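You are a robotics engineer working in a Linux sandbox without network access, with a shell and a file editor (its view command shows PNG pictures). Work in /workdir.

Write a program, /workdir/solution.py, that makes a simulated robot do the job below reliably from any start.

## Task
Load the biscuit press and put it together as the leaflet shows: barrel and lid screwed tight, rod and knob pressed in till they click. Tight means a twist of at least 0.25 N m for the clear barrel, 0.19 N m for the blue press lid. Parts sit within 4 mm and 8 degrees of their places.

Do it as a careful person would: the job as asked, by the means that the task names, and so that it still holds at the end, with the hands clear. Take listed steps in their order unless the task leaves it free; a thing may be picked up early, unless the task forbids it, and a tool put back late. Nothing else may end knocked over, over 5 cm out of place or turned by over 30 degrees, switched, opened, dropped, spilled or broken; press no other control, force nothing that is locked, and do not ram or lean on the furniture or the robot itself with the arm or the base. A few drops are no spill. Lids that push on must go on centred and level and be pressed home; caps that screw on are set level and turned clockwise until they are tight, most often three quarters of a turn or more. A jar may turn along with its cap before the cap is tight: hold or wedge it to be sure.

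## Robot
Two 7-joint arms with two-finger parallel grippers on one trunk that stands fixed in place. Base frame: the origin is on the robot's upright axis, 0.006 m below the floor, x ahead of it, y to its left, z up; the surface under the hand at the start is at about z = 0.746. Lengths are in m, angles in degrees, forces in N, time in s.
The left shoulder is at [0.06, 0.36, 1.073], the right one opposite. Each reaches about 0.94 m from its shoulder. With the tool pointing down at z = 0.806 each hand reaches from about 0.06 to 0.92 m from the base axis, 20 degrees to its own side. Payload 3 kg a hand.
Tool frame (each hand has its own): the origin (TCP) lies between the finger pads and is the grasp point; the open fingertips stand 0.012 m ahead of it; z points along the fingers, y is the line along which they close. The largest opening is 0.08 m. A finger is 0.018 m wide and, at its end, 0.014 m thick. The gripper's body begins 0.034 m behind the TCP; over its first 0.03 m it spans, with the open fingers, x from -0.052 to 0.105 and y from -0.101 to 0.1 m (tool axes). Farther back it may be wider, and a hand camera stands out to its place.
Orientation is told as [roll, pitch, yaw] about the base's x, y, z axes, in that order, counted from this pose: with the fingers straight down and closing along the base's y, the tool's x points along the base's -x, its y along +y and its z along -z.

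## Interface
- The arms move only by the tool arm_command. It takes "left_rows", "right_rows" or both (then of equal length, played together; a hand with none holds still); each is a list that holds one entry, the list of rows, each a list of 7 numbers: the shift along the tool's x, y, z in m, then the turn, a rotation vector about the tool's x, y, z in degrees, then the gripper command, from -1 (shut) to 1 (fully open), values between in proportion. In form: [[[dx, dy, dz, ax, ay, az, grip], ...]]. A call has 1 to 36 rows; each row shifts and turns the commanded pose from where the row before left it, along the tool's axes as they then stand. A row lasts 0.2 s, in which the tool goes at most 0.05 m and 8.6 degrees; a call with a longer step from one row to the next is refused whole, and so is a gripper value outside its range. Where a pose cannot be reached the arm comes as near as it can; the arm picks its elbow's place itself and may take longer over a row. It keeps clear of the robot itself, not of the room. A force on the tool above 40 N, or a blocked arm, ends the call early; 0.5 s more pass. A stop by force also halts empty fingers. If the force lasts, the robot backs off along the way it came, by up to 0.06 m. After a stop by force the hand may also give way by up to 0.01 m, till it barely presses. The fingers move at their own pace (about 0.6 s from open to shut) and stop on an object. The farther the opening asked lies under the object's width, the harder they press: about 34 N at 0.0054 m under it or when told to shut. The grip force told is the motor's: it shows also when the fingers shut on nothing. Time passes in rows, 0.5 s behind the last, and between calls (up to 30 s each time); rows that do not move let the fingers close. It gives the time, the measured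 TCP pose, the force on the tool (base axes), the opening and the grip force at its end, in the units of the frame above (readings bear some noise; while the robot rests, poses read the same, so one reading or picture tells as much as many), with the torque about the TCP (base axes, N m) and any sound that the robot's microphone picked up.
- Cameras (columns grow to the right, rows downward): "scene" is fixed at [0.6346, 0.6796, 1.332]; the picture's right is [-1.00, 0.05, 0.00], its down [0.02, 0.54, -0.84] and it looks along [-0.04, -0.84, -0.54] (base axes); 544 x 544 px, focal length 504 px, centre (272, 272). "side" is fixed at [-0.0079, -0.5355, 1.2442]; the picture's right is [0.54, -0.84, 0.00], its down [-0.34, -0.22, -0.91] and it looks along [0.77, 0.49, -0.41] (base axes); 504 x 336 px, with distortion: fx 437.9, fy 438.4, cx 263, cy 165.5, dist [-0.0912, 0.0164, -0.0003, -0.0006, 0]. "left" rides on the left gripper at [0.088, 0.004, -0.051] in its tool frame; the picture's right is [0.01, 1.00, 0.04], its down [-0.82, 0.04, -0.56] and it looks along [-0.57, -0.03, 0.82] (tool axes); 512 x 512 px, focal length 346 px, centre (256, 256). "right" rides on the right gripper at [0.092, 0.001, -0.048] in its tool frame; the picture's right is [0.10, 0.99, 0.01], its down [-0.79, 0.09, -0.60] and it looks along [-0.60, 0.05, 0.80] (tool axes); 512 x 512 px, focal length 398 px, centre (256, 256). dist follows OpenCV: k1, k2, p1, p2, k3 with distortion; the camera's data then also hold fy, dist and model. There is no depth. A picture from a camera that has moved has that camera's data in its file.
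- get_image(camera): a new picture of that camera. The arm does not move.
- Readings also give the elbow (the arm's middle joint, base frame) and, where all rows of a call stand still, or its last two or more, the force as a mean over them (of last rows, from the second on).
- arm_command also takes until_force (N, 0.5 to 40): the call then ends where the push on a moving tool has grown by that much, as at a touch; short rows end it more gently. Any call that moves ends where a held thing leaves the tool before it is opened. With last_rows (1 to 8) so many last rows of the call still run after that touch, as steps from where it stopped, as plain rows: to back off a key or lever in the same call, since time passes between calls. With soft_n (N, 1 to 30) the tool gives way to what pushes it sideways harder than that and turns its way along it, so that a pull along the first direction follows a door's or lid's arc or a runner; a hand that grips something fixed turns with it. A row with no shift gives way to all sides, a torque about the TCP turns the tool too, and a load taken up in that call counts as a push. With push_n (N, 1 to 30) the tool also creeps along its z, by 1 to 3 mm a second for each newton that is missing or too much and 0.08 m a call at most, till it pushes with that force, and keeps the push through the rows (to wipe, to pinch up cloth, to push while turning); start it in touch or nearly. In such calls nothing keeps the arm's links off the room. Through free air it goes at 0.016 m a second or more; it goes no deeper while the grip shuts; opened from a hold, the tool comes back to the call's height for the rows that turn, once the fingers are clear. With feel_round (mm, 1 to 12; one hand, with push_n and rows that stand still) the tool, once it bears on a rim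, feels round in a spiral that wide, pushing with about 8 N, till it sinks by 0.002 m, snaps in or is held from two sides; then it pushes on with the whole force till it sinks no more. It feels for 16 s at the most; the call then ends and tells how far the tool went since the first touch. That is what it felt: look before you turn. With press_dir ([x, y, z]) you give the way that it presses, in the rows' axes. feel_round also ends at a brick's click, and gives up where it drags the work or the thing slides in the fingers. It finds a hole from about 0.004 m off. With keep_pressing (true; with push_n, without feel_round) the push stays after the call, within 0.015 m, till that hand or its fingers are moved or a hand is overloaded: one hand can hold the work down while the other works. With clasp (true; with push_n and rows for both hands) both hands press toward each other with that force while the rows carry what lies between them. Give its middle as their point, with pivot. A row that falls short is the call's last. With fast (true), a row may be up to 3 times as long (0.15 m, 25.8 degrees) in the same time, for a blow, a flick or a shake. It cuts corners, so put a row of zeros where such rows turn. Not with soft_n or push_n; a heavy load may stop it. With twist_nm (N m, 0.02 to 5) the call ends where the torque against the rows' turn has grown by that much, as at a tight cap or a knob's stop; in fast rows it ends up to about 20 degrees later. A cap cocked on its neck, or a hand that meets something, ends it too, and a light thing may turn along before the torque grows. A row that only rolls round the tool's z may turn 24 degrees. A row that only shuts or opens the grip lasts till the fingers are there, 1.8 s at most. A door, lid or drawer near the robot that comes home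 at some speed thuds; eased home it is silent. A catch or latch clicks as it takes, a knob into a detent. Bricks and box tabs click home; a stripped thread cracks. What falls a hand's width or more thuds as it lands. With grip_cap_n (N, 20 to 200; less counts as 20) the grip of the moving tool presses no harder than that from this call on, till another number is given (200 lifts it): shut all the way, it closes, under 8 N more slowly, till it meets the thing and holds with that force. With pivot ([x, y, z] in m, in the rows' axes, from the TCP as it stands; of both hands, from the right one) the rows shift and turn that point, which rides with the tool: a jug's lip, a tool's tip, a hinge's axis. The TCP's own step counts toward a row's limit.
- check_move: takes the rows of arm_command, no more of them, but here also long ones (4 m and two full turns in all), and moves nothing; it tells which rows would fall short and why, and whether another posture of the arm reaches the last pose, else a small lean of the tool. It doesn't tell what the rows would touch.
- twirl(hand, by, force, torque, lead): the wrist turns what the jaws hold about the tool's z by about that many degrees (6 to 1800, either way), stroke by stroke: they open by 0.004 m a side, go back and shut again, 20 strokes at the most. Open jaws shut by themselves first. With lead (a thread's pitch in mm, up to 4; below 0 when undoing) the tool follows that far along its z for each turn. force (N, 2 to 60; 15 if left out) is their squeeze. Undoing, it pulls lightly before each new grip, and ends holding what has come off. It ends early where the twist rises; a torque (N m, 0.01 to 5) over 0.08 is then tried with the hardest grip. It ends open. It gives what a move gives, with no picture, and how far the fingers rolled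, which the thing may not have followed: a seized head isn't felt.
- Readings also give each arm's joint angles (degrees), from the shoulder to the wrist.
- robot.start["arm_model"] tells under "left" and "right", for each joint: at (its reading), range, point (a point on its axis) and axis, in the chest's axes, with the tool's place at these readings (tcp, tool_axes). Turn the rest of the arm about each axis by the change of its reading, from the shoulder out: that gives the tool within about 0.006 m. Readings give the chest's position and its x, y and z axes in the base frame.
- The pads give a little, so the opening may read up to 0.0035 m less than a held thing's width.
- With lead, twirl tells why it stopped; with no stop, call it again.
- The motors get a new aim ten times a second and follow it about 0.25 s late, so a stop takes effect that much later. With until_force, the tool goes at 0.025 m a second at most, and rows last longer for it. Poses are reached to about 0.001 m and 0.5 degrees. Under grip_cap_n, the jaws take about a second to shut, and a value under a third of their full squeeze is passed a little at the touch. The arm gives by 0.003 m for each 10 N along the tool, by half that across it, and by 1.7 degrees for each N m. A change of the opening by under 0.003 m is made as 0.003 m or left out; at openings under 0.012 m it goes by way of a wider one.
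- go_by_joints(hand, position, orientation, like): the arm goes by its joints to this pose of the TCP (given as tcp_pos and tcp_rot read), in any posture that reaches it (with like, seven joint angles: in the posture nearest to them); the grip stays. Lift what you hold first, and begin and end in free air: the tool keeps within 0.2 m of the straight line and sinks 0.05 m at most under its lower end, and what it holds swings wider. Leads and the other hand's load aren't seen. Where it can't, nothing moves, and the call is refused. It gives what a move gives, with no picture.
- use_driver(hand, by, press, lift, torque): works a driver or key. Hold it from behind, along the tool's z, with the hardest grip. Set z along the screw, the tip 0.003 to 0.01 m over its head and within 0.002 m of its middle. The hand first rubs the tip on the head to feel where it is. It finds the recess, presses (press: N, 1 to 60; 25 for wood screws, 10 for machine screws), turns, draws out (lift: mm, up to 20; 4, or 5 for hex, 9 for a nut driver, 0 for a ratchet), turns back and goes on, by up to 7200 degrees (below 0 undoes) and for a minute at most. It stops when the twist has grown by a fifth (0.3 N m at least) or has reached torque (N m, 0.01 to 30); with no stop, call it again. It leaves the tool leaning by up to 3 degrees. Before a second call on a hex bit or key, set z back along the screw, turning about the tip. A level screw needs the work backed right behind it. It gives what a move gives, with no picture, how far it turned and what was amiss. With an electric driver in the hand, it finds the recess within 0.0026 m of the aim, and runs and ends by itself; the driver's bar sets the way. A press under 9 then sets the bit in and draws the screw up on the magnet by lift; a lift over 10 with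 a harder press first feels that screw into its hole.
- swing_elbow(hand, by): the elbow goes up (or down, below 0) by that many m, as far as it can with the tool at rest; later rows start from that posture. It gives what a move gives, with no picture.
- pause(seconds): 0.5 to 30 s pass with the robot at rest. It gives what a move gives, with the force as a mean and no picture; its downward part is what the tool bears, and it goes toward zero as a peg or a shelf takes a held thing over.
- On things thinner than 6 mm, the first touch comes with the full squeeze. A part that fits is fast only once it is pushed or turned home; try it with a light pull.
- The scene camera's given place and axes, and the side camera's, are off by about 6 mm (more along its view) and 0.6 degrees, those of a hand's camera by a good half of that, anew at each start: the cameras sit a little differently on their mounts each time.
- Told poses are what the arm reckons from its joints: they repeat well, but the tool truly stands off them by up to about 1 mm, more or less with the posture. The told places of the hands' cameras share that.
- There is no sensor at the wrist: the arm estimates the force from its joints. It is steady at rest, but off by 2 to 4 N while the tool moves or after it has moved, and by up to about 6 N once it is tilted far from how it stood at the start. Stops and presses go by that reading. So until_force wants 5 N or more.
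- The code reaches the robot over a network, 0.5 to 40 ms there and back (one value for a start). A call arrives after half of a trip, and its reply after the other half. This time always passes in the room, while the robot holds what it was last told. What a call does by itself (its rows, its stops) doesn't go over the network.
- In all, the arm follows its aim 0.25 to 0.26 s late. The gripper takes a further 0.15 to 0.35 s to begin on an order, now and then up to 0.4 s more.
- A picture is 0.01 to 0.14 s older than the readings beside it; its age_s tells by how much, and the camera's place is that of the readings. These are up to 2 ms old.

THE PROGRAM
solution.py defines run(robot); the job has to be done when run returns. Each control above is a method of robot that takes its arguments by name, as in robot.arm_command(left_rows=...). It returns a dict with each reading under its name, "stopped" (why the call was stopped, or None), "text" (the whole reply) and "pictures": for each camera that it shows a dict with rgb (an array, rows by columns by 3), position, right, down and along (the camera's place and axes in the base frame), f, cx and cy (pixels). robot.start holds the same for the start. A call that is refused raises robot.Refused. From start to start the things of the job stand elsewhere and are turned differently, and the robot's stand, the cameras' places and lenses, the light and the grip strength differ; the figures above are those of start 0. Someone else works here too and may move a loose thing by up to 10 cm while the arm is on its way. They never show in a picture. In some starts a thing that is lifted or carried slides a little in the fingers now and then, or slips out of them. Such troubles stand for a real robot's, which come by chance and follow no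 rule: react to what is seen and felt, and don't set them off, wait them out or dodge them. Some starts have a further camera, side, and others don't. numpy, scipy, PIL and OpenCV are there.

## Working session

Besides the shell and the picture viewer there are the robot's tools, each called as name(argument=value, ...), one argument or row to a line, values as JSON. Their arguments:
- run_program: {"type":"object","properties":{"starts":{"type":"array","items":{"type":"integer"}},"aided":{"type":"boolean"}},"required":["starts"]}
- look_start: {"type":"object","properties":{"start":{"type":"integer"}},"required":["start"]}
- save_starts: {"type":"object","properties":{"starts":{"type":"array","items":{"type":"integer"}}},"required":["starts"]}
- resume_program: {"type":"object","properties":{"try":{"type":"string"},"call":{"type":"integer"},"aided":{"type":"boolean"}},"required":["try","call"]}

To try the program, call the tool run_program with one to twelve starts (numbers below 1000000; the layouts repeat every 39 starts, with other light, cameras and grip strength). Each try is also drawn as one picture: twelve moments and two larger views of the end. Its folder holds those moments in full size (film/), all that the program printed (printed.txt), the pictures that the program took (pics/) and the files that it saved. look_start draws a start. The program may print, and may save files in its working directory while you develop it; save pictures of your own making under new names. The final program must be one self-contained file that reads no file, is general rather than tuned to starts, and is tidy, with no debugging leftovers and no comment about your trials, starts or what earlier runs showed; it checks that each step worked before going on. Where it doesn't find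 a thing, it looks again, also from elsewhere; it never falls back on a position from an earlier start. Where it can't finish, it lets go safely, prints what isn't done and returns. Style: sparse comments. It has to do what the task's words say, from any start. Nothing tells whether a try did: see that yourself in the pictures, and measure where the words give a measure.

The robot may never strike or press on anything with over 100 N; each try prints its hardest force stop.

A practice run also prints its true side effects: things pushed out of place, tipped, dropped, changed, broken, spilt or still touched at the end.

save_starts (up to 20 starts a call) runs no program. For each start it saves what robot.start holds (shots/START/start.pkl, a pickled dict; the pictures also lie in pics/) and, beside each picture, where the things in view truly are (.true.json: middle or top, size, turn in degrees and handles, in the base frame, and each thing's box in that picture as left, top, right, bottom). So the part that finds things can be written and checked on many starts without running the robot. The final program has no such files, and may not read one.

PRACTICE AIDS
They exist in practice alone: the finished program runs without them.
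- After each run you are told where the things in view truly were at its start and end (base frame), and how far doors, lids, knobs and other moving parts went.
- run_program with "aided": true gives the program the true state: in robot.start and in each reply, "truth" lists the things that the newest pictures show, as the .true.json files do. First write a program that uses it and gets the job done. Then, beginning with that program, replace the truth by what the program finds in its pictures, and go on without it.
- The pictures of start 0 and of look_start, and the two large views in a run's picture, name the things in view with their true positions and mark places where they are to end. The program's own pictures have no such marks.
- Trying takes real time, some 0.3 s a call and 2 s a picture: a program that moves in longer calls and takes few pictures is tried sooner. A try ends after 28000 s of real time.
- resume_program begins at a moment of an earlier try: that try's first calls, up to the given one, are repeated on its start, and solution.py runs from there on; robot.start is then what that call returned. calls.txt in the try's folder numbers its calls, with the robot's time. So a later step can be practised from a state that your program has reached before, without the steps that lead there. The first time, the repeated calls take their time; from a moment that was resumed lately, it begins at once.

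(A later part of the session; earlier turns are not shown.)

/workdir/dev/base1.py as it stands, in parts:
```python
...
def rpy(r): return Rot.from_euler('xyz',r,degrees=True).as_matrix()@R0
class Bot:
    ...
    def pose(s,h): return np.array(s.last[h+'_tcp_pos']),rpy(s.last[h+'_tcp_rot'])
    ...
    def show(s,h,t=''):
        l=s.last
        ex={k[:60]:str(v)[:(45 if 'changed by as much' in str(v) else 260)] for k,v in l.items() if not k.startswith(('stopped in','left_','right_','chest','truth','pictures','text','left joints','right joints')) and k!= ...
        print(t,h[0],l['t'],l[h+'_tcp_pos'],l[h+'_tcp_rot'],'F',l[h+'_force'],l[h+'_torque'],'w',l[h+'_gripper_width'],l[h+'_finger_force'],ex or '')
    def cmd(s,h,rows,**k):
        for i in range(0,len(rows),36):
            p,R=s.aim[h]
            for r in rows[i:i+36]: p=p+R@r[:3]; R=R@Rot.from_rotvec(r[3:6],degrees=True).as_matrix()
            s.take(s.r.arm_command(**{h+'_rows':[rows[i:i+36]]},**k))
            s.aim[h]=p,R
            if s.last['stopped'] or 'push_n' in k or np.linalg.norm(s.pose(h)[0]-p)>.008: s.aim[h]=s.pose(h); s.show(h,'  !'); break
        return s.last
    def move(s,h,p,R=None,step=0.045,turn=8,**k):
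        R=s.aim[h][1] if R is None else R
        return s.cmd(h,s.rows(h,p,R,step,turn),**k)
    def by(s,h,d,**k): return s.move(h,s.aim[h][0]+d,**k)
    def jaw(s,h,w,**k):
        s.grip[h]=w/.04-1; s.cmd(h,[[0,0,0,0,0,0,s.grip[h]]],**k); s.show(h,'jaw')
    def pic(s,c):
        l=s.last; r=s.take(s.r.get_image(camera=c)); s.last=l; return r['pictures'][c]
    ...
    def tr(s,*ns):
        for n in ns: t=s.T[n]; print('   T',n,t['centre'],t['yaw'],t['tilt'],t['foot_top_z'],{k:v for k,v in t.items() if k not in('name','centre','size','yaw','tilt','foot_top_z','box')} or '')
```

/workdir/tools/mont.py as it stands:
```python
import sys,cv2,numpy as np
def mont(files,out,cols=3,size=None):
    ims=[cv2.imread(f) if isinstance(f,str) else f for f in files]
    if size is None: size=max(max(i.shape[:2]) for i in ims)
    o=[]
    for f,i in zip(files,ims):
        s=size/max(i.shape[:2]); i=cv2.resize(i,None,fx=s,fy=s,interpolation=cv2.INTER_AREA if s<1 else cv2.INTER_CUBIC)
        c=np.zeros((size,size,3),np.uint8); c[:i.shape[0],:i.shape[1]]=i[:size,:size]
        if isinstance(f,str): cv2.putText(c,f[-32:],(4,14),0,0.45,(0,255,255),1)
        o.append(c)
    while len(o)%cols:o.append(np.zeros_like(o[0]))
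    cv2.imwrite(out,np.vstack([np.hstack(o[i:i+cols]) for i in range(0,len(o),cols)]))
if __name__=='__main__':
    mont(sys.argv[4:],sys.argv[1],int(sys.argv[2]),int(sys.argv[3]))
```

run_program(
  starts=[16,55],
  aided=true,
)

```text
start 16: the program ran to its end; ended at 48 s after 43 calls; force stops 0; side effects: none; picture: runs/015_start16/film.png
truly, at the start (base frame, m): press foot middle [0.724, 0.113, 0.751], turned -169.0 degrees; star disc middle [0.715, 0.332, 0.771], turned 99.0 degrees; chilled dough log middle [0.577, 0.252, 0.779], turned 159.0 degrees; white piston middle [0.751, -0.004, 0.753], turned 1.0 degrees; red dosing collar middle [0.818, 0.127, 0.748], turned 150.0 degrees; black cross handle middle [0.611, -0.076, 0.746], turned 46.0 degrees; clear barrel middle [0.62, 0.064, 0.763], turned 179.0 degrees; piston rod middle [0.71, 0.259, 0.789], turned 79.0 degrees; blue press lid middle [0.625, -0.228, 0.752], turned -152.0 degrees; blue end knob middle [0.846, 0.197, 0.748], turned 145.0 degrees; parts holder middle [0.711, 0.299, 0.754], turned -92.0 degrees; biscuit chimney middle [0.73, 0.545, 0.757], turned -101.0 degrees
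truly, at the end (base frame, m): press foot middle [0.724, 0.113, 0.751], turned -169.0 degrees; star disc middle [0.715, 0.332, 0.771], turned 99.0 degrees; chilled dough log middle [0.577, 0.252, 0.779], turned 165.0 degrees; white piston middle [0.751, -0.004, 0.753], turned 1.0 degrees; red dosing collar middle [0.818, 0.127, 0.748], turned 150.0 degrees; black cross handle middle [0.611, -0.076, 0.746], turned 46.0 degrees; clear barrel middle [0.62, 0.064, 0.763], turned 179.0 degrees; piston rod middle [0.71, 0.259, 0.789], turned 79.0 degrees; blue press lid middle [0.625, -0.228, 0.752], turned -152.0 degrees; blue end knob middle [0.846, 0.197, 0.748], turned 145.0 degrees; parts holder middle [0.711, 0.299, 0.754], turned -92.0 degrees; biscuit chimney middle [0.73, 0.545, 0.757], turned -101.0 degrees; biscuit fence middle [0.872, 0.473, 0.762], turned -52.0 degrees; biscuit fence middle [0.929, 0.4, 0.762], turned -52.0 degrees; biscuit rack middle [0.923, 0.453, 0.747], turned -52.0 degrees; biscuit tree middle [0.901, 0.528, 0.776], turned -52.0 degrees
 l 46.1 [0.5769, 0.2521, 0.8075] [0.0, 0.0, -0.1] F [-0.6, -1.1, -0.1] [0.07, 0.07, 0.12] w 0.0141 39.8

start 55: the program ran to its end; ended at 172 s after 151 calls; force stops 0; side effects: none; picture: runs/015_start55/film.png
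truly, at the start (base frame, m): press foot middle [0.724, 0.113, 0.751], turned -169.0 degrees; star disc middle [0.715, 0.332, 0.771], turned 99.0 degrees; chilled dough log middle [0.577, 0.252, 0.779], turned 159.0 degrees; white piston middle [0.751, -0.004, 0.753], turned 1.0 degrees; red dosing collar middle [0.818, 0.127, 0.748], turned 150.0 degrees; black cross handle middle [0.611, -0.076, 0.746], turned 46.0 degrees; clear barrel middle [0.62, 0.064, 0.763], turned 179.0 degrees; piston rod middle [0.71, 0.259, 0.789], turned 79.0 degrees; blue press lid middle [0.625, -0.228, 0.752], turned -152.0 degrees; blue end knob middle [0.846, 0.197, 0.748], turned 145.0 degrees; parts holder middle [0.711, 0.299, 0.754], turned -92.0 degrees; biscuit chimney middle [0.73, 0.545, 0.757], turned -101.0 degrees; biscuit fence middle [0.872, 0.473, 0.762], turned -52.0 degrees; biscuit fence middle [0.929, 0.4, 0.762], turned -52.0 degrees; biscuit rack middle [0.923, 0.453, 0.747], turned -52.0 degrees; biscuit tree middle [0.901, 0.528, 0.776], turned -52.0 degrees
truly, at the end (base frame, m): press foot middle [0.724, 0.113, 0.751], turned -169.0 degrees; star disc middle [0.715, 0.332, 0.771], turned 99.0 degrees; chilled dough log middle [0.576, 0.252, 0.779], turned 167.0 degrees; white piston middle [0.751, -0.004, 0.753], turned 1.0 degrees; red dosing collar middle [0.818, 0.127, 0.748], turned 150.0 degrees; black cross handle middle [0.611, -0.076, 0.746], turned 46.0 degrees; clear barrel middle [0.62, 0.064, 0.763], turned 179.0 degrees; piston rod middle [0.71, 0.259, 0.789], turned 79.0 degrees; blue press lid middle [0.625, -0.228, 0.752], turned -152.0 degrees; blue end knob middle [0.846, 0.197, 0.748], turned 145.0 degrees; parts holder middle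 [0.711, 0.299, 0.754], turned -92.0 degrees; biscuit chimney middle [0.73, 0.545, 0.757], turned -101.0 degrees; biscuit fence middle [0.872, 0.473, 0.762], turned -52.0 degrees; biscuit fence middle [0.929, 0.4, 0.762], turned -52.0 degrees; biscuit rack middle [0.923, 0.453, 0.747], turned -52.0 degrees; biscuit tree middle [0.901, 0.528, 0.776], turned -52.0 degrees
 l 169.2 [0.5768, 0.252, 0.8074] [0.0, 0.1, -0.2] F [0.0, 0.3, 1.6] [-0.11, -0.02, -0.1] w 0.0144 28.4
```

```bash
cd /workdir && for d in $(ls -d runs/*/|tail -2); do wc -l $d/log.txt; head -45 $d/log.txt | sort; done
```

```text
5 runs/015_start16//log.txt
mv 0 open  0.5 d 3.5 | oerr  0.1 sq 10.3 3.1 12.2 0.0 w0 39.4 dent 4.1 ST
mv 0 open  4.0 d 3.5 | oerr  0.4 sq 3.3 3.3 0.1 0.0 w0 27.9 dent 2.9 ST
mv 0 open  4.0 d 4.0 | oerr  0.3 sq 9.3 4.0 17.3 0.2 w0 31.4 dent 3.5 ST
mv 1 open 40.0 d 4.0 | oerr -0.1 sq 3.0 3.7 1.8 0.1 w0 35.3 dent 3.9 
mv 1 open 40.0 d 4.0 | oerr -0.3 sq 8.3 4.3 21.8 0.3 w0 25.0 dent 3.7 ST
29 runs/015_start55//log.txt
mv 0 open  4.0 d 3.0 | oerr  0.1 sq 4.9 2.8 21.4 1.0 w0 29.4 dent 1.2 
mv 0 open  4.0 d 3.5 | oerr  0.1 sq 2.7 3.1 2.5 1.9 w0 31.9 dent 0.0 
mv 0 open  4.0 d 3.5 | oerr  0.5 sq 2.7 2.7 2.3 2.2 w0 31.9 dent 0.0 
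mv 0 open 20.0 d 3.0 | oerr  1.5 sq 2.6 2.6 2.0 1.5 w0 28.2 dent 0.0 
mv 0 open 20.0 d 3.0 | oerr -0.7 sq 2.3 7.7 1.7 13.9 w0 28.2 dent 1.2 
mv 0 open 20.0 d 4.0 | oerr  1.8 sq 3.4 3.4 2.8 2.2 w0 28.2 dent 0.0 
mv 0 open 20.0 d 4.0 | oerr -0.7 sq 3.0 3.4 2.8 2.2 w0 28.2 dent 0.0 
mv 0 open 40.0 d 3.0 | oerr -0.3 sq 2.4 6.7 1.7 17.1 w0 30.1 dent 0.8 
mv 0 open 40.0 d 4.0 | oerr -0.5 sq 3.4 3.4 2.7 2.1 w0 28.2 dent 0.0 
mv 0 open 40.0 d 4.0 | oerr -0.5 sq 3.4 3.4 2.9 2.1 w0 28.2 dent 0.0 
mv 0 open 40.0 d 4.0 | oerr -0.6 sq 3.4 3.8 2.2 1.4 w0 39.4 dent 0.0 
mv 1 open  0.5 d 3.5 | oerr  0.1 sq 2.6 2.6 2.4 1.5 w0 28.2 dent 0.0 
mv 1 open  0.5 d 3.5 | oerr  0.1 sq 2.6 3.0 1.6 1.8 w0 28.2 dent 0.0 
mv 1 open  0.5 d 3.5 | oerr  0.1 sq 3.8 3.4 0.0 0.5 w0 39.4 dent 3.0 ST
mv 1 open  0.5 d 3.5 | oerr  0.2 sq 2.9 3.7 0.0 1.4 w0 33.9 dent 2.0 ST
mv 1 open  0.5 d 3.5 | oerr -0.3 sq 3.0 3.0 2.8 2.1 w0 28.2 dent 0.0 
mv 1 open  0.5 d 4.0 | oerr -0.1 sq 4.7 4.0 24.5 0.1 w0 27.0 dent 1.8 
mv 1 open  0.5 d 4.0 | oerr -0.2 sq 9.0 3.3 11.6 0.7 w0 36.4 dent 2.6 ST
mv 1 open  4.0 d 3.0 | oerr  0.2 sq 2.3 2.3 1.4 1.3 w0 28.2 dent 0.0 
mv 1 open  4.0 d 3.0 | oerr -0.3 sq 2.4 2.7 1.1 1.5 w0 31.9 dent 0.0 
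mv 1 open  4.0 d 3.5 | oerr -0.0 sq 6.1 3.2 20.0 0.9 w0 25.2 dent 1.4 ST
mv 1 open  4.0 d 3.5 | oerr -0.3 sq 8.1 3.1 14.2 0.0 w0 31.9 dent 1.8 ST
mv 1 open  4.0 d 3.5 | oerr -0.5 sq 2.6 2.6 1.8 1.6 w0 28.2 dent 0.0 
mv 1 open 20.0 d 3.0 | oerr  0.6 sq 2.8 2.8 1.7 2.0 w0 29.4 dent 0.0 
mv 1 open 20.0 d 4.0 | oerr -0.3 sq 3.3 3.7 2.2 1.9 w0 33.9 dent 0.0 
mv 1 open 40.0 d 3.0 | oerr -0.2 sq 2.3 2.3 1.6 1.3 w0 28.2 dent 0.0 
mv 1 open 40.0 d 3.5 | oerr  0.3 sq 3.3 3.3 2.6 2.1 w0 33.9 dent 0.0 
mv 1 open 40.0 d 4.0 | oerr  0.5 sq 3.1 3.1 2.4 1.6 w0 31.9 dent 0.0 
mv 1 open 40.0 d 4.0 | oerr -0.3 sq 4.2 4.2 2.7 2.9 w0 31.9 dent 0.0 ST
```

```bash
cd /workdir && ls && cat dev/base1.py && ls runs | tail -30
```

```text
dev
pics
runs
shots
solution.py
start0
tools
import numpy as np, cv2, pickle
from scipy.spatial.transform import Rotation as Rot
R0=np.diag([-1.,1,-1]); Z=np.array([0,0,1.])
def rpy(r): return Rot.from_euler('xyz',r,degrees=True).as_matrix()@R0
class Bot:
    def __init__(s,robot,grip=None):
        s.r=robot; s.T={}; s.take(robot.start)
        if 'left_tcp_pos' not in s.last: s.take(robot.pause(seconds=.5))
        s.grip={h:s.last[h+'_gripper_width']/0.04-1 if s.last[h+'_finger_force']<3 else -1 for h in('left','right')}
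        s.aim={h:s.pose(h) for h in s.grip}
    def take(s,r):
        s.last=r
        for t in r.get('truth',[]): s.T[t['name'].split()[-1] if t['name']!='chilled dough log' else 'dough']=t
        return r
    def pose(s,h): return np.array(s.last[h+'_tcp_pos']),rpy(s.last[h+'_tcp_rot'])
    def rows(s,h,p,R,step=0.045,turn=8):
        p0,Rc=s.aim[h]; p=np.array(p)
        rv=Rot.from_matrix(Rc.T@R).as_rotvec(degrees=True)
        n=max(1,int(np.ceil(max(np.linalg.norm(p-p0)/step,np.linalg.norm(rv)/turn))))
        out=[]
        for i in range(n):
            out.append([*(Rc.T@(p-p0)/n),*(rv/n),s.grip[h]]); Rc=Rc@Rot.from_rotvec(rv/n,degrees=True).as_matrix()
        return [[float(x) for x in r] for r in out]
    def show(s,h,t=''):
        l=s.last
        ex={k[:60]:str(v)[:(45 if 'changed by as much' in str(v) else 260)] for k,v in l.items() if not k.startswith(('stopped in','left_','right_','chest','truth','pictures','text','left joints','right joints')) and k!='t' and v is not None}
        print(t,h[0],l['t'],l[h+'_tcp_pos'],l[h+'_tcp_rot'],'F',l[h+'_force'],l[h+'_torque'],'w',l[h+'_gripper_width'],l[h+'_finger_force'],ex or '')
    def cmd(s,h,rows,**k):
        for i in range(0,len(rows),36):
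            p,R=s.aim[h]
            for r in rows[i:i+36]: p=p+R@r[:3]; R=R@Rot.from_rotvec(r[3:6],degrees=True).as_matrix()
            s.take(s.r.arm_command(**{h+'_rows':[rows[i:i+36]]},**k))
            s.aim[h]=p,R
            if s.last['stopped'] or 'push_n' in k or np.linalg.norm(s.pose(h)[0]-p)>.008: s.aim[h]=s.pose(h); s.show(h,'  !'); break
        return s.last
    def move(s,h,p,R=None,step=0.045,turn=8,**k):
        R=s.aim[h][1] if R is None else R
        return s.cmd(h,s.rows(h,p,R,step,turn),**k)
    def by(s,h,d,**k): return s.move(h,s.aim[h][0]+d,**k)
    def jaw(s,h,w,**k):
        s.grip[h]=w/.04-1; s.cmd(h,[[0,0,0,0,0,0,s.grip[h]]],**k); s.show(h,'jaw')
    def pic(s,c):
        l=s.last; r=s.take(s.r.get_image(camera=c)); s.last=l; return r['pictures'][c]
    def c(s,n): return np.array(s.T[n]['centre'])
    def tr(s,*ns):
        for n in ns: t=s.T[n]; print('   T',n,t['centre'],t['yaw'],t['tilt'],t['foot_top_z'],{k:v for k,v in t.items() if k not in('name','centre','size','yaw','tilt','foot_top_z','box')} or '')
003_start0
004_start0
006_start16
007_start16
008_start16
009_start16
010_start16
011_start16
012_start16
013_start16
013_start55
013_start94
014_start16
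015_start16
015_start55
```

View /workdir/start0/pics/000_scene.png

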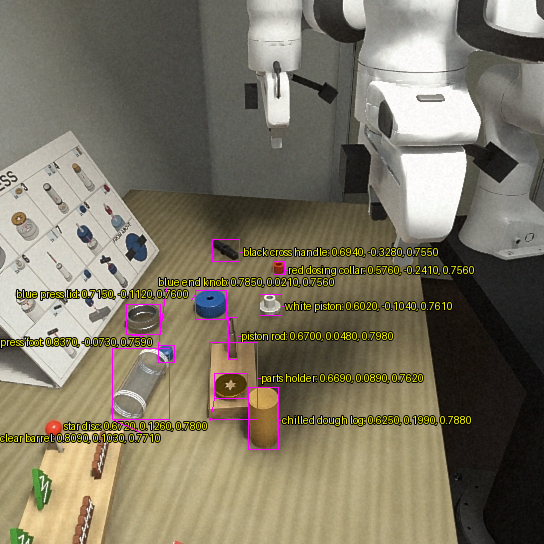

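```bash
cd /workdir && ls dev pics tools runs/010_start16 runs/010_start16/pics runs/003_start0/pics | head -120; cat runs/010_start16/printed.txt | cut -c1-260 | tail -60; cat solution.py | sed -n '50,200p'
```

```text
dev:
base0.py
base1.py

pics:

runs/003_start0/pics:
000_left.json
000_left.png
000_right.json
000_right.png
000_scene.json
000_scene.png
000_side.json
000_side.png
002_right.json
002_right.png
004_right.json
004_right.png
007_right.json
007_right.png
009_right.json
009_right.png
011_right.json
011_right.png
013_right.json
013_right.png
017_right.json
017_right.png
019_right.json
019_right.png
021_right.json
021_right.png
024_right.json
024_right.png
026_right.json
026_right.png
028_right.json
028_right.png
032_right.json
032_right.png
034_right.json
034_right.png

runs/010_start16:
calls.txt
film
film.png
pics
printed.txt
solution.py

runs/010_start16/pics:
149_left.json
149_left.png
154_left.json
154_left.png
165_left.json
165_left.png
169_left.json
169_left.png
175_left.json
175_left.png
185_left.json
185_left.png
190_left.json
190_left.png
195_left.json
195_left.png
202_left.json
202_left.png
204_left.json
204_left.png
218_left.json
218_left.png

tools:
mont.py
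rect.py
tab.py
  ! l 146.5 [0.4996, -0.0299, 0.8599] [0.0, 0.2, -179.9] F [-0.4, -0.8, -2.0] [0.04, 0.05, -0.07] w 0.0603 0.1 
jaw l 147.5 [0.4997, -0.0296, 0.8598] [0.0, 0.2, -179.9] F [-0.3, -0.6, -1.6] [0.02, 0.05, -0.06] w 0.0704 0.1 
jaw l 152.4 [0.504, -0.0333, 0.8375] [-0.2, 0.1, -110.2] F [-1.8, -1.1, -0.8] [0.0, -0.1, 0.04] w 0.0482 40.1 
jaw l 153.5 [0.504, -0.0333, 0.8375] [-0.2, 0.1, -110.1] F [-1.9, -1.0, -0.7] [-0.03, -0.12, 0.03] w 0.0701 0.1 
jaw l 158.2 [0.5044, -0.0331, 0.8375] [0.2, 0.1, -20.1] F [-0.5, -2.0, -2.2] [0.1, 0.04, 0.03] w 0.0482 40.4 
jaw l 159.3 [0.5044, -0.0331, 0.8375] [0.2, 0.1, -20.1] F [-0.4, -2.2, -2.2] [0.13, 0.05, 0.06] w 0.0701 0.1 
jaw l 165.1 [0.5786, 0.2519, 0.9683] [-0.3, 0.2, -110.3] F [-1.4, 0.0, -0.2] [-0.11, -0.13, -0.03] w 0.0601 0.1 
jaw l 168.9 [0.5776, 0.2515, 0.8147] [-0.3, 0.2, -110.3] F [-2.5, -1.3, 0.2] [0.07, -0.16, 0.07] w 0.0302 10.6 
jaw l 170.1 [0.5776, 0.2515, 0.8147] [-0.3, 0.2, -110.3] F [-2.9, -1.1, 0.2] [0.05, -0.2, 0.06] w 0.0596 0.0 
jaw l 175.3 [0.5781, 0.2515, 0.8148] [-0.1, 0.2, -20.0] F [-2.2, 0.5, 0.1] [-0.21, -0.15, 0.1] w 0.0273 9.9 
   T dough [0.504, -0.033, 0.931] 159.0 0 [0.89, 0.971] 
 l 185.4 [0.5046, -0.0325, 0.8695] [0.1, 0.3, -20.3] F [-0.7, 0.1, -0.4] [-0.14, 0.06, 0.14] w 0.0144 19.0 
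jaw l 186.7 [0.5045, -0.0328, 0.8697] [0.1, 0.3, -20.3] F [-0.9, 0.3, -0.6] [-0.13, 0.01, 0.12] w 0.0601 0.1 
   T dough [0.504, -0.032, 0.794] 159.0 0 [0.754, 0.835] 
   T barrel [0.504, -0.033, 0.804] 168.0 0 [0.754, 0.855] 
jaw l 192.4 [0.752, -0.0046, 0.9065] [-0.2, -0.2, -110.1] F [-2.3, -0.2, 0.2] [-0.06, -0.16, 0.04] w 0.05 0.0 
jaw l 196.3 [0.7514, -0.0044, 0.7668] [-0.2, -0.2, -110.1] F [-1.7, 0.4, -1.0] [-0.1, -0.09, 0.02] w 0.02 39.5 
jaw l 197.4 [0.7513, -0.0046, 0.7668] [-0.2, -0.2, -110.1] F [-1.0, -0.8, -0.5] [-0.01, -0.04, 0.03] w 0.05 0.1 
jaw l 202.2 [0.7516, -0.0048, 0.7672] [0.1, 0.2, -20.1] F [-1.1, -0.8, -1.4] [-0.05, -0.03, 0.06] w 0.0199 40.6 
   T piston [0.504, -0.033, 0.892] 1.0 0 [0.878, 0.907] 
  ! l 209.8 [0.5045, -0.0333, 0.8672] [0.1, 0.2, -20.0] F [-1.5, -2.5, -1.8] [0.08, -0.04, -0.04] w 0.0199 39.8 {'stopped': 'stopped in row 15 (left hand): the force on t'}
 l 209.8 [0.5045, -0.0333, 0.8672] [0.1, 0.2, -20.0] F [-1.5, -2.5, -1.8] [0.08, -0.04, -0.04] w 0.0199 39.8 {'stopped': 'stopped in row 15 (left hand): the force on t'}
jaw l 211.1 [0.5045, -0.0332, 0.8671] [0.1, 0.2, -20.0] F [-1.2, -2.7, -1.5] [0.14, 0.0, -0.05] w 0.0498 0.1 
   T piston [0.505, -0.033, 0.849] -2.0 0 [0.835, 0.863] 
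jaw l 216.1 [0.71, 0.2593, 0.9671] [0.0, 0.3, -20.1] F [-1.8, -1.3, 0.9] [0.0, 0.01, 0.09] w 0.0399 0.0 
jaw l 219.2 [0.7098, 0.2591, 0.822] [0.0, 0.0, -20.1] F [-0.9, 0.5, 0.9] [-0.14, -0.09, 0.02] w 0.008 40.0 
   T rod [0.504, -0.032, 0.935] 80.0 0 [0.889, 0.982] 
  ! l 230.0 [0.5039, -0.0325, 0.9244] [0.0, 0.1, -20.1] F [-0.1, -0.6, 1.2] [0.01, 0.18, -0.01] w 0.0078 40.5 {'stopped': 'stopped in row 30 (left hand): the force on t'}
 l 230.0 [0.5039, -0.0325, 0.9244] [0.0, 0.1, -20.1] F [-0.1, -0.6, 1.2] [0.01, 0.18, -0.01] w 0.0078 40.5 {'stopped': 'stopped in row 30 (left hand): the force on t'}
   T rod [0.504, -0.032, 0.891] 81.0 0 [0.845, 0.938] 
   T piston [0.504, -0.032, 0.846] -2.0 0 [0.832, 0.86] 
 l 230.7 [0.5037, -0.0328, 0.9237] [0.0, 0.1, -20.1] F [-0.9, -0.8, 2.7] [0.05, 0.12, -0.01] w 0.0078 40.2 
   T rod [0.504, -0.033, 0.891] 81.0 0 [0.844, 0.937] 
 l 231.5 [0.5038, -0.0326, 0.9221] [0.0, 0.1, -20.1] F [-1.8, -1.4, 5.0] [0.11, -0.04, 0.02] w 0.0078 39.9 
   T rod [0.504, -0.033, 0.889] 81.0 0 [0.843, 0.936] 
 l 232.2 [0.5039, -0.0327, 0.9198] [0.0, 0.1, -20.1] F [-1.3, -1.8, 2.5] [0.09, 0.01, 0.03] w 0.0078 39.7 
   T rod [0.504, -0.033, 0.887] 81.0 0 [0.84, 0.934] 
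 l 232.9 [0.5038, -0.0327, 0.9185] [0.0, 0.1, -20.1] F [-1.0, -1.7, 2.8] [0.03, 0.04, 0.04] w 0.0078 40.1 
   T rod [0.504, -0.033, 0.886] 81.0 0 [0.839, 0.932] 
 l 233.7 [0.5037, -0.0325, 0.9174] [0.0, 0.1, -20.1] F [-1.6, -2.0, 2.3] [0.04, -0.09, 0.06] w 0.0078 40.1 
   T rod [0.504, -0.033, 0.885] 81.0 0 [0.838, 0.931] 
 l 234.4 [0.5037, -0.0327, 0.916] [0.0, 0.1, -20.1] F [-1.2, -2.3, 2.9] [0.06, -0.03, 0.05] w 0.0078 39.9 
   T rod [0.504, -0.033, 0.883] 81.0 0 [0.837, 0.93] 
 l 235.1 [0.5038, -0.0326, 0.9148] [0.0, 0.1, -20.1] F [-1.7, -2.2, 4.2] [0.07, -0.05, 0.05] w 0.0078 40.2 
   T rod [0.504, -0.033, 0.882] 81.0 0 [0.835, 0.929] 
 l 235.8 [0.5038, -0.0327, 0.9133] [0.0, 0.1, -20.1] F [-1.5, -1.9, 4.4] [0.07, -0.04, 0.06] w 0.0078 39.5 
   T rod [0.504, -0.033, 0.881] 81.0 0 [0.834, 0.927] 
 l 236.6 [0.504, -0.0327, 0.9124] [0.0, 0.1, -20.1] F [-1.5, -0.8, 5.3] [-0.03, 0.01, 0.05] w 0.0078 40.1 
   T rod [0.504, -0.033, 0.88] 81.0 0 [0.833, 0.926] 
jaw l 238.8 [0.504, -0.032, 0.9191] [0.0, 0.1, -20.1] F [-0.7, -0.3, -2.2] [-0.09, -0.04, 0.07] w 0.0399 0.1 
   T rod [0.504, -0.032, 0.894] 81.0 0 [0.847, 0.941] 
   T piston [0.504, -0.032, 0.848] -1.0 0 [0.834, 0.862] 
   T dough [0.502, -0.032, 0.794] 159.0 0 [0.753, 0.834] 
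   T foot [0.504, -0.033, 0.751] 72.0 0 [0.738, 0.764] 
    show=b.show; b.show=lambda *a:0
    c=b.c('dough'); c[2]=b.T['dough']['foot_top_z'][1]
    b.move(h,c+Z*.05,D(0)); b.jaw(h,.055)
    def width():
        p=b.pic(h); n=300; g=(np.arange(n)+.5)/n*.06-.03
        X=c+g[None,:,None]*np.array([1,0,0])+g[:,None,None]*np.array([0,1,0])-p['position']; d=X@p['along']
        im=cv2.remap(p['rgb'],np.float32(p['cx']+p['f']*(X@p['right'])/d),np.float32(p['cy']+p['f']*(X@p['down'])/d),1).astype(float)
        s=cv2.GaussianBlur(np.log((im[...,0]+5)/(im[...,2]+5)),(0,0),2); th=(np.median(s[120:180,120:180])+np.median(s[:20]))/2
        m=(s>th).astype(np.uint8); _,lab=cv2.connectedComponents(m); return np.sort((lab==lab[150,150])[:,110:190].sum(0))[-8]*.0002
    w00=width(); w0=.0394
    rng=np.random.default_rng(); b.move(h,c-Z*.012); out=open('log.txt','w')
    for i in range(90):
        o=rng.choice([.0005,.004,.02,.04]); d=rng.choice([.003,.0035,.004]); mv=rng.integers(2)
        b.jaw(h,min(.08,w0+o)); wo=b.last['left_gripper_width']
        b.grip[h]=(w0-d)/.04-1
        b.cmd(h,[[0,0,0,0,0,0,b.grip[h]]] if not mv else [[0,0,.0002*(-1)**j,0,0,0,b.grip[h]] for j in range(2)])
        st=b.last['stopped']
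        r=[(b.last['left_gripper_width'],b.last['left_finger_force'])]
        b.cmd(h,[[0,0,.0002*(-1)**j,0,0,0,b.grip[h]] for j in range(4)]); r+=[(b.last['left_gripper_width'],b.last['left_finger_force'])]
        b.jaw(h,.05); wn=w0
        if r[1][1]<1 or abs(r[0][0]-r[1][0])>.0005 or r[1][1]>6:
            b.move(h,c+Z*.05); wn=width()/w00*.0394; b.move(h,c-Z*.012)
        print('mv',mv,'open %4.1f d %.1f | oerr %4.1f sq %.1f %.1f'%(o*1e3,d*1e3,(wo-w0-o)*1e3,(w0-r[0][0])*1e3,(w0-r[1][0])*1e3),r[0][1],r[1][1],'w0 %.1f dent %.1f'%(w0*1e3,(w0-wn)*1e3),'ST' if st else '',file=out,flush=True); w0=wn
        if w0<.024: break
    b.jaw(h,0); b.take(robot.pause(seconds=5)); show(h); b.jaw(h,.08); b.move(h,c+Z*.05)
```

```bash
cd /workdir && sed -n '50,200p' runs/010_start16/solution.py; tail -5 runs/010_start16/calls.txt | cut -c1-200; python3 tools/mont.py /tmp/m.png 3 512 runs/003_start0/pics/0{02,04,07,09,11,13}_right.png
```

```text
    A=np.array([.5038,-.0331,zt])
    b.cmd(h,[[0,0,-.04,0,0,0,.5]]); b.aim[h]=b.pose(h); b.jaw(h,.07)
    b.move(h,A+Z*.14,D(-110)); b.move(h,A+Z*.1); b.jaw(h,0); b.jaw(h,.07); b.move(h,A+Z*.1,D(-20)); b.jaw(h,0); b.jaw(h,.07); b.move(h,A+Z*.2); b.pic(h)
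    def pick(n,dz,w,up,y=(-110,-20),**k):
        c=b.c(n); c[2]=b.T[n]['foot_top_z'][1]
        b.move(h,[*b.aim[h][0][:2],zt+up]); b.move(h,[*c[:2],zt+up],D(y[0])); b.jaw(h,w); b.move(h,c+Z*.06); b.pic(h); b.move(h,c+Z*dz)
        if y[0]!=y[1]: b.jaw(h,0,**k); b.jaw(h,w); b.move(h,c+Z*dz,D(y[1]))
        b.jaw(h,0,**k); b.move(h,[*c[:2],zt+up]); b.move(h,A+Z*up,D(-20)); b.tr(n)
    pick('dough',-.004,.06,.23,grip_cap_n=20); b.move(h,A+Z*.205); b.pic(h); b.move(h,A+Z*.133,until_force=6,step=.003); b.show(h); b.jaw(h,.06); b.move(h,A+Z*.2); b.pic(h); b.tr('dough','barrel')
    pick('piston',.002,.05,.17,grip_cap_n=200); b.move(h,A+Z*.155); b.pic(h); b.move(h,A+Z*.125,until_force=6,step=.002); b.show(h); b.jaw(h,.05); b.move(h,A+Z*.2); b.pic(h); b.tr('piston')
    pick('rod',-.014,.04,.23,y=(-20,-20)); b.move(h,A+Z*.212); b.pic(h); b.move(h,A+Z*.17,until_force=6,step=.001); b.show(h); b.tr('rod','piston'); b.pic(h)
    for i in range(9): b.by(h,-Z*.0015); b.show(h); b.tr('rod')
    b.by(h,Z*.008); b.jaw(h,.04); b.move(h,A+Z*.27); b.pic(h); b.tr('rod','piston','dough','foot')
177 236.6 s arm_command
178 237.3 s arm_command
179 238.8 s arm_command
180 239.8 s arm_command
181 239.8 s get_image
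```

View /tmp/m.png

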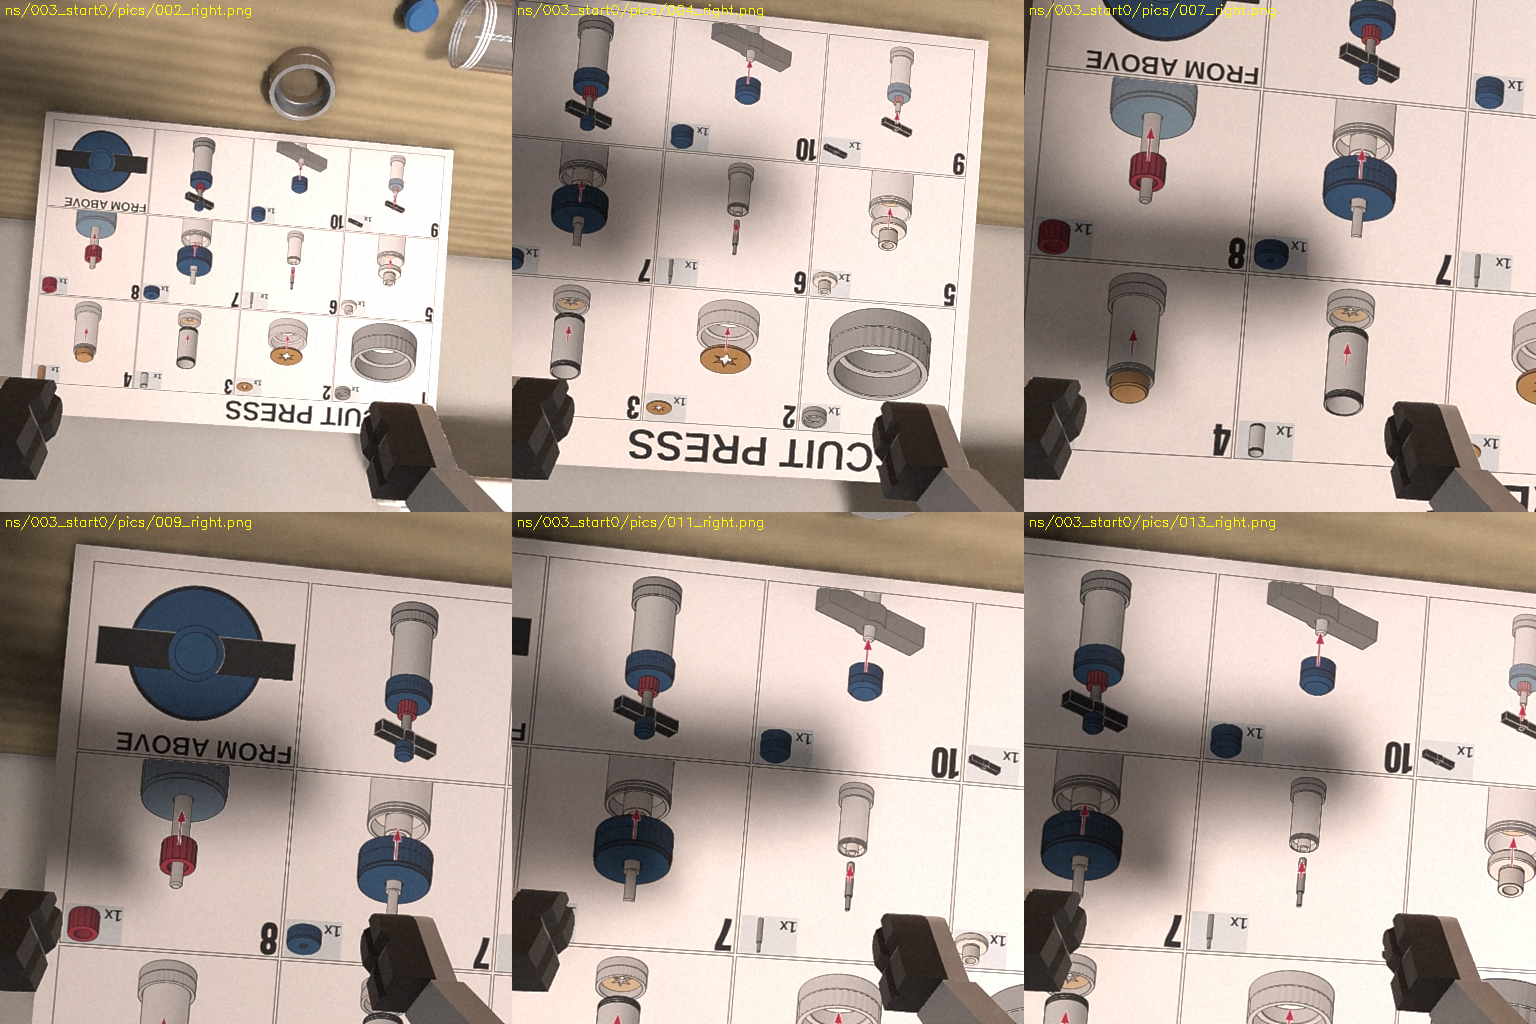

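```bash
cd /workdir && sed -n '44,50p' runs/010_start16/solution.py; cat dev/base1.py > solution.py; cat >> solution.py <<'EOF'
def D(y): return rpy([0,0,y])
def run(robot):
    b=Bot(robot); h='left'; zt=.738; b.pic('scene')
    A=np.array([.5038,-.0331,zt])
    b.cmd(h,[[0,0,-.04,0,0,0,.5]]); b.aim[h]=b.pose(h); b.jaw(h,.07)
    b.move(h,A+Z*.14,D(-110)); b.move(h,A+Z*.1); b.jaw(h,0); b.jaw(h,.07); b.move(h,A+Z*.1,D(-20)); b.jaw(h,0); b.jaw(h,.07); b.move(h,A+Z*.2); b.pic(h)
    def pick(n,dz,w,up,y=(-110,-20),shut=0,**k):
        c=b.c(n); c[2]=b.T[n]['foot_top_z'][1]
        b.move(h,[*b.aim[h][0][:2],zt+up]); b.move(h,[*c[:2],zt+up],D(y[0])); b.jaw(h,w); b.move(h,c+Z*.06); b.move(h,c+Z*dz)
        if y[0]!=y[1]: b.jaw(h,0,**k); b.jaw(h,w); b.move(h,c+Z*dz,D(y[1]))
        b.jaw(h,shut,**k); b.move(h,[*c[:2],zt+up]); b.move(h,A+Z*up,D(-20)); b.pic(h); b.tr(n)
    pick('dough',-.004,.07,.23,y=(-110,-110),shut=.0355); b.move(h,A+Z*.205); b.move(h,A+Z*.133,until_force=6,step=.003); b.show(h); b.jaw(h,.06); b.move(h,A+Z*.2); b.pic(h); b.tr('dough','barrel')
    pick('piston',.002,.05,.17); b.move(h,A+Z*.155); b.move(h,A+Z*.125,until_force=6,step=.002); b.show(h); b.jaw(h,.05); b.move(h,A+Z*.2); b.pic(h); b.tr('piston')
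    pick('rod',-.014,.04,.23,y=(-20,-20)); b.move(h,A+Z*.212); b.move(h,A+Z*.19,step=.002); b.show(h); b.pic(h); b.tr('rod','piston')
    for i in range(24):
        b.by(h,-Z*.002); b.show(h); b.pic('scene'); b.tr('rod','piston','dough')
        if b.last['left_force'][2]>30 or 'click' in b.last['text']: print(b.last['text']); break
    b.jaw(h,.04); b.move(h,A+Z*.27); b.pic(h); b.tr('rod','piston','dough','foot')
EOF
```

```text
    def c(s,n): return np.array(s.T[n]['centre'])
    def tr(s,*ns):
        for n in ns: t=s.T[n]; print('   T',n,t['centre'],t['yaw'],t['tilt'],t['foot_top_z'],{k:v for k,v in t.items() if k not in('name','centre','size','yaw','tilt','foot_top_z','box')} or '')
def run(robot):
    b=Bot(robot); h='left'; g='right'; zt=.738
    D=lambda y: rpy([0,0,y])
    A=np.array([.5038,-.0331,zt])
```

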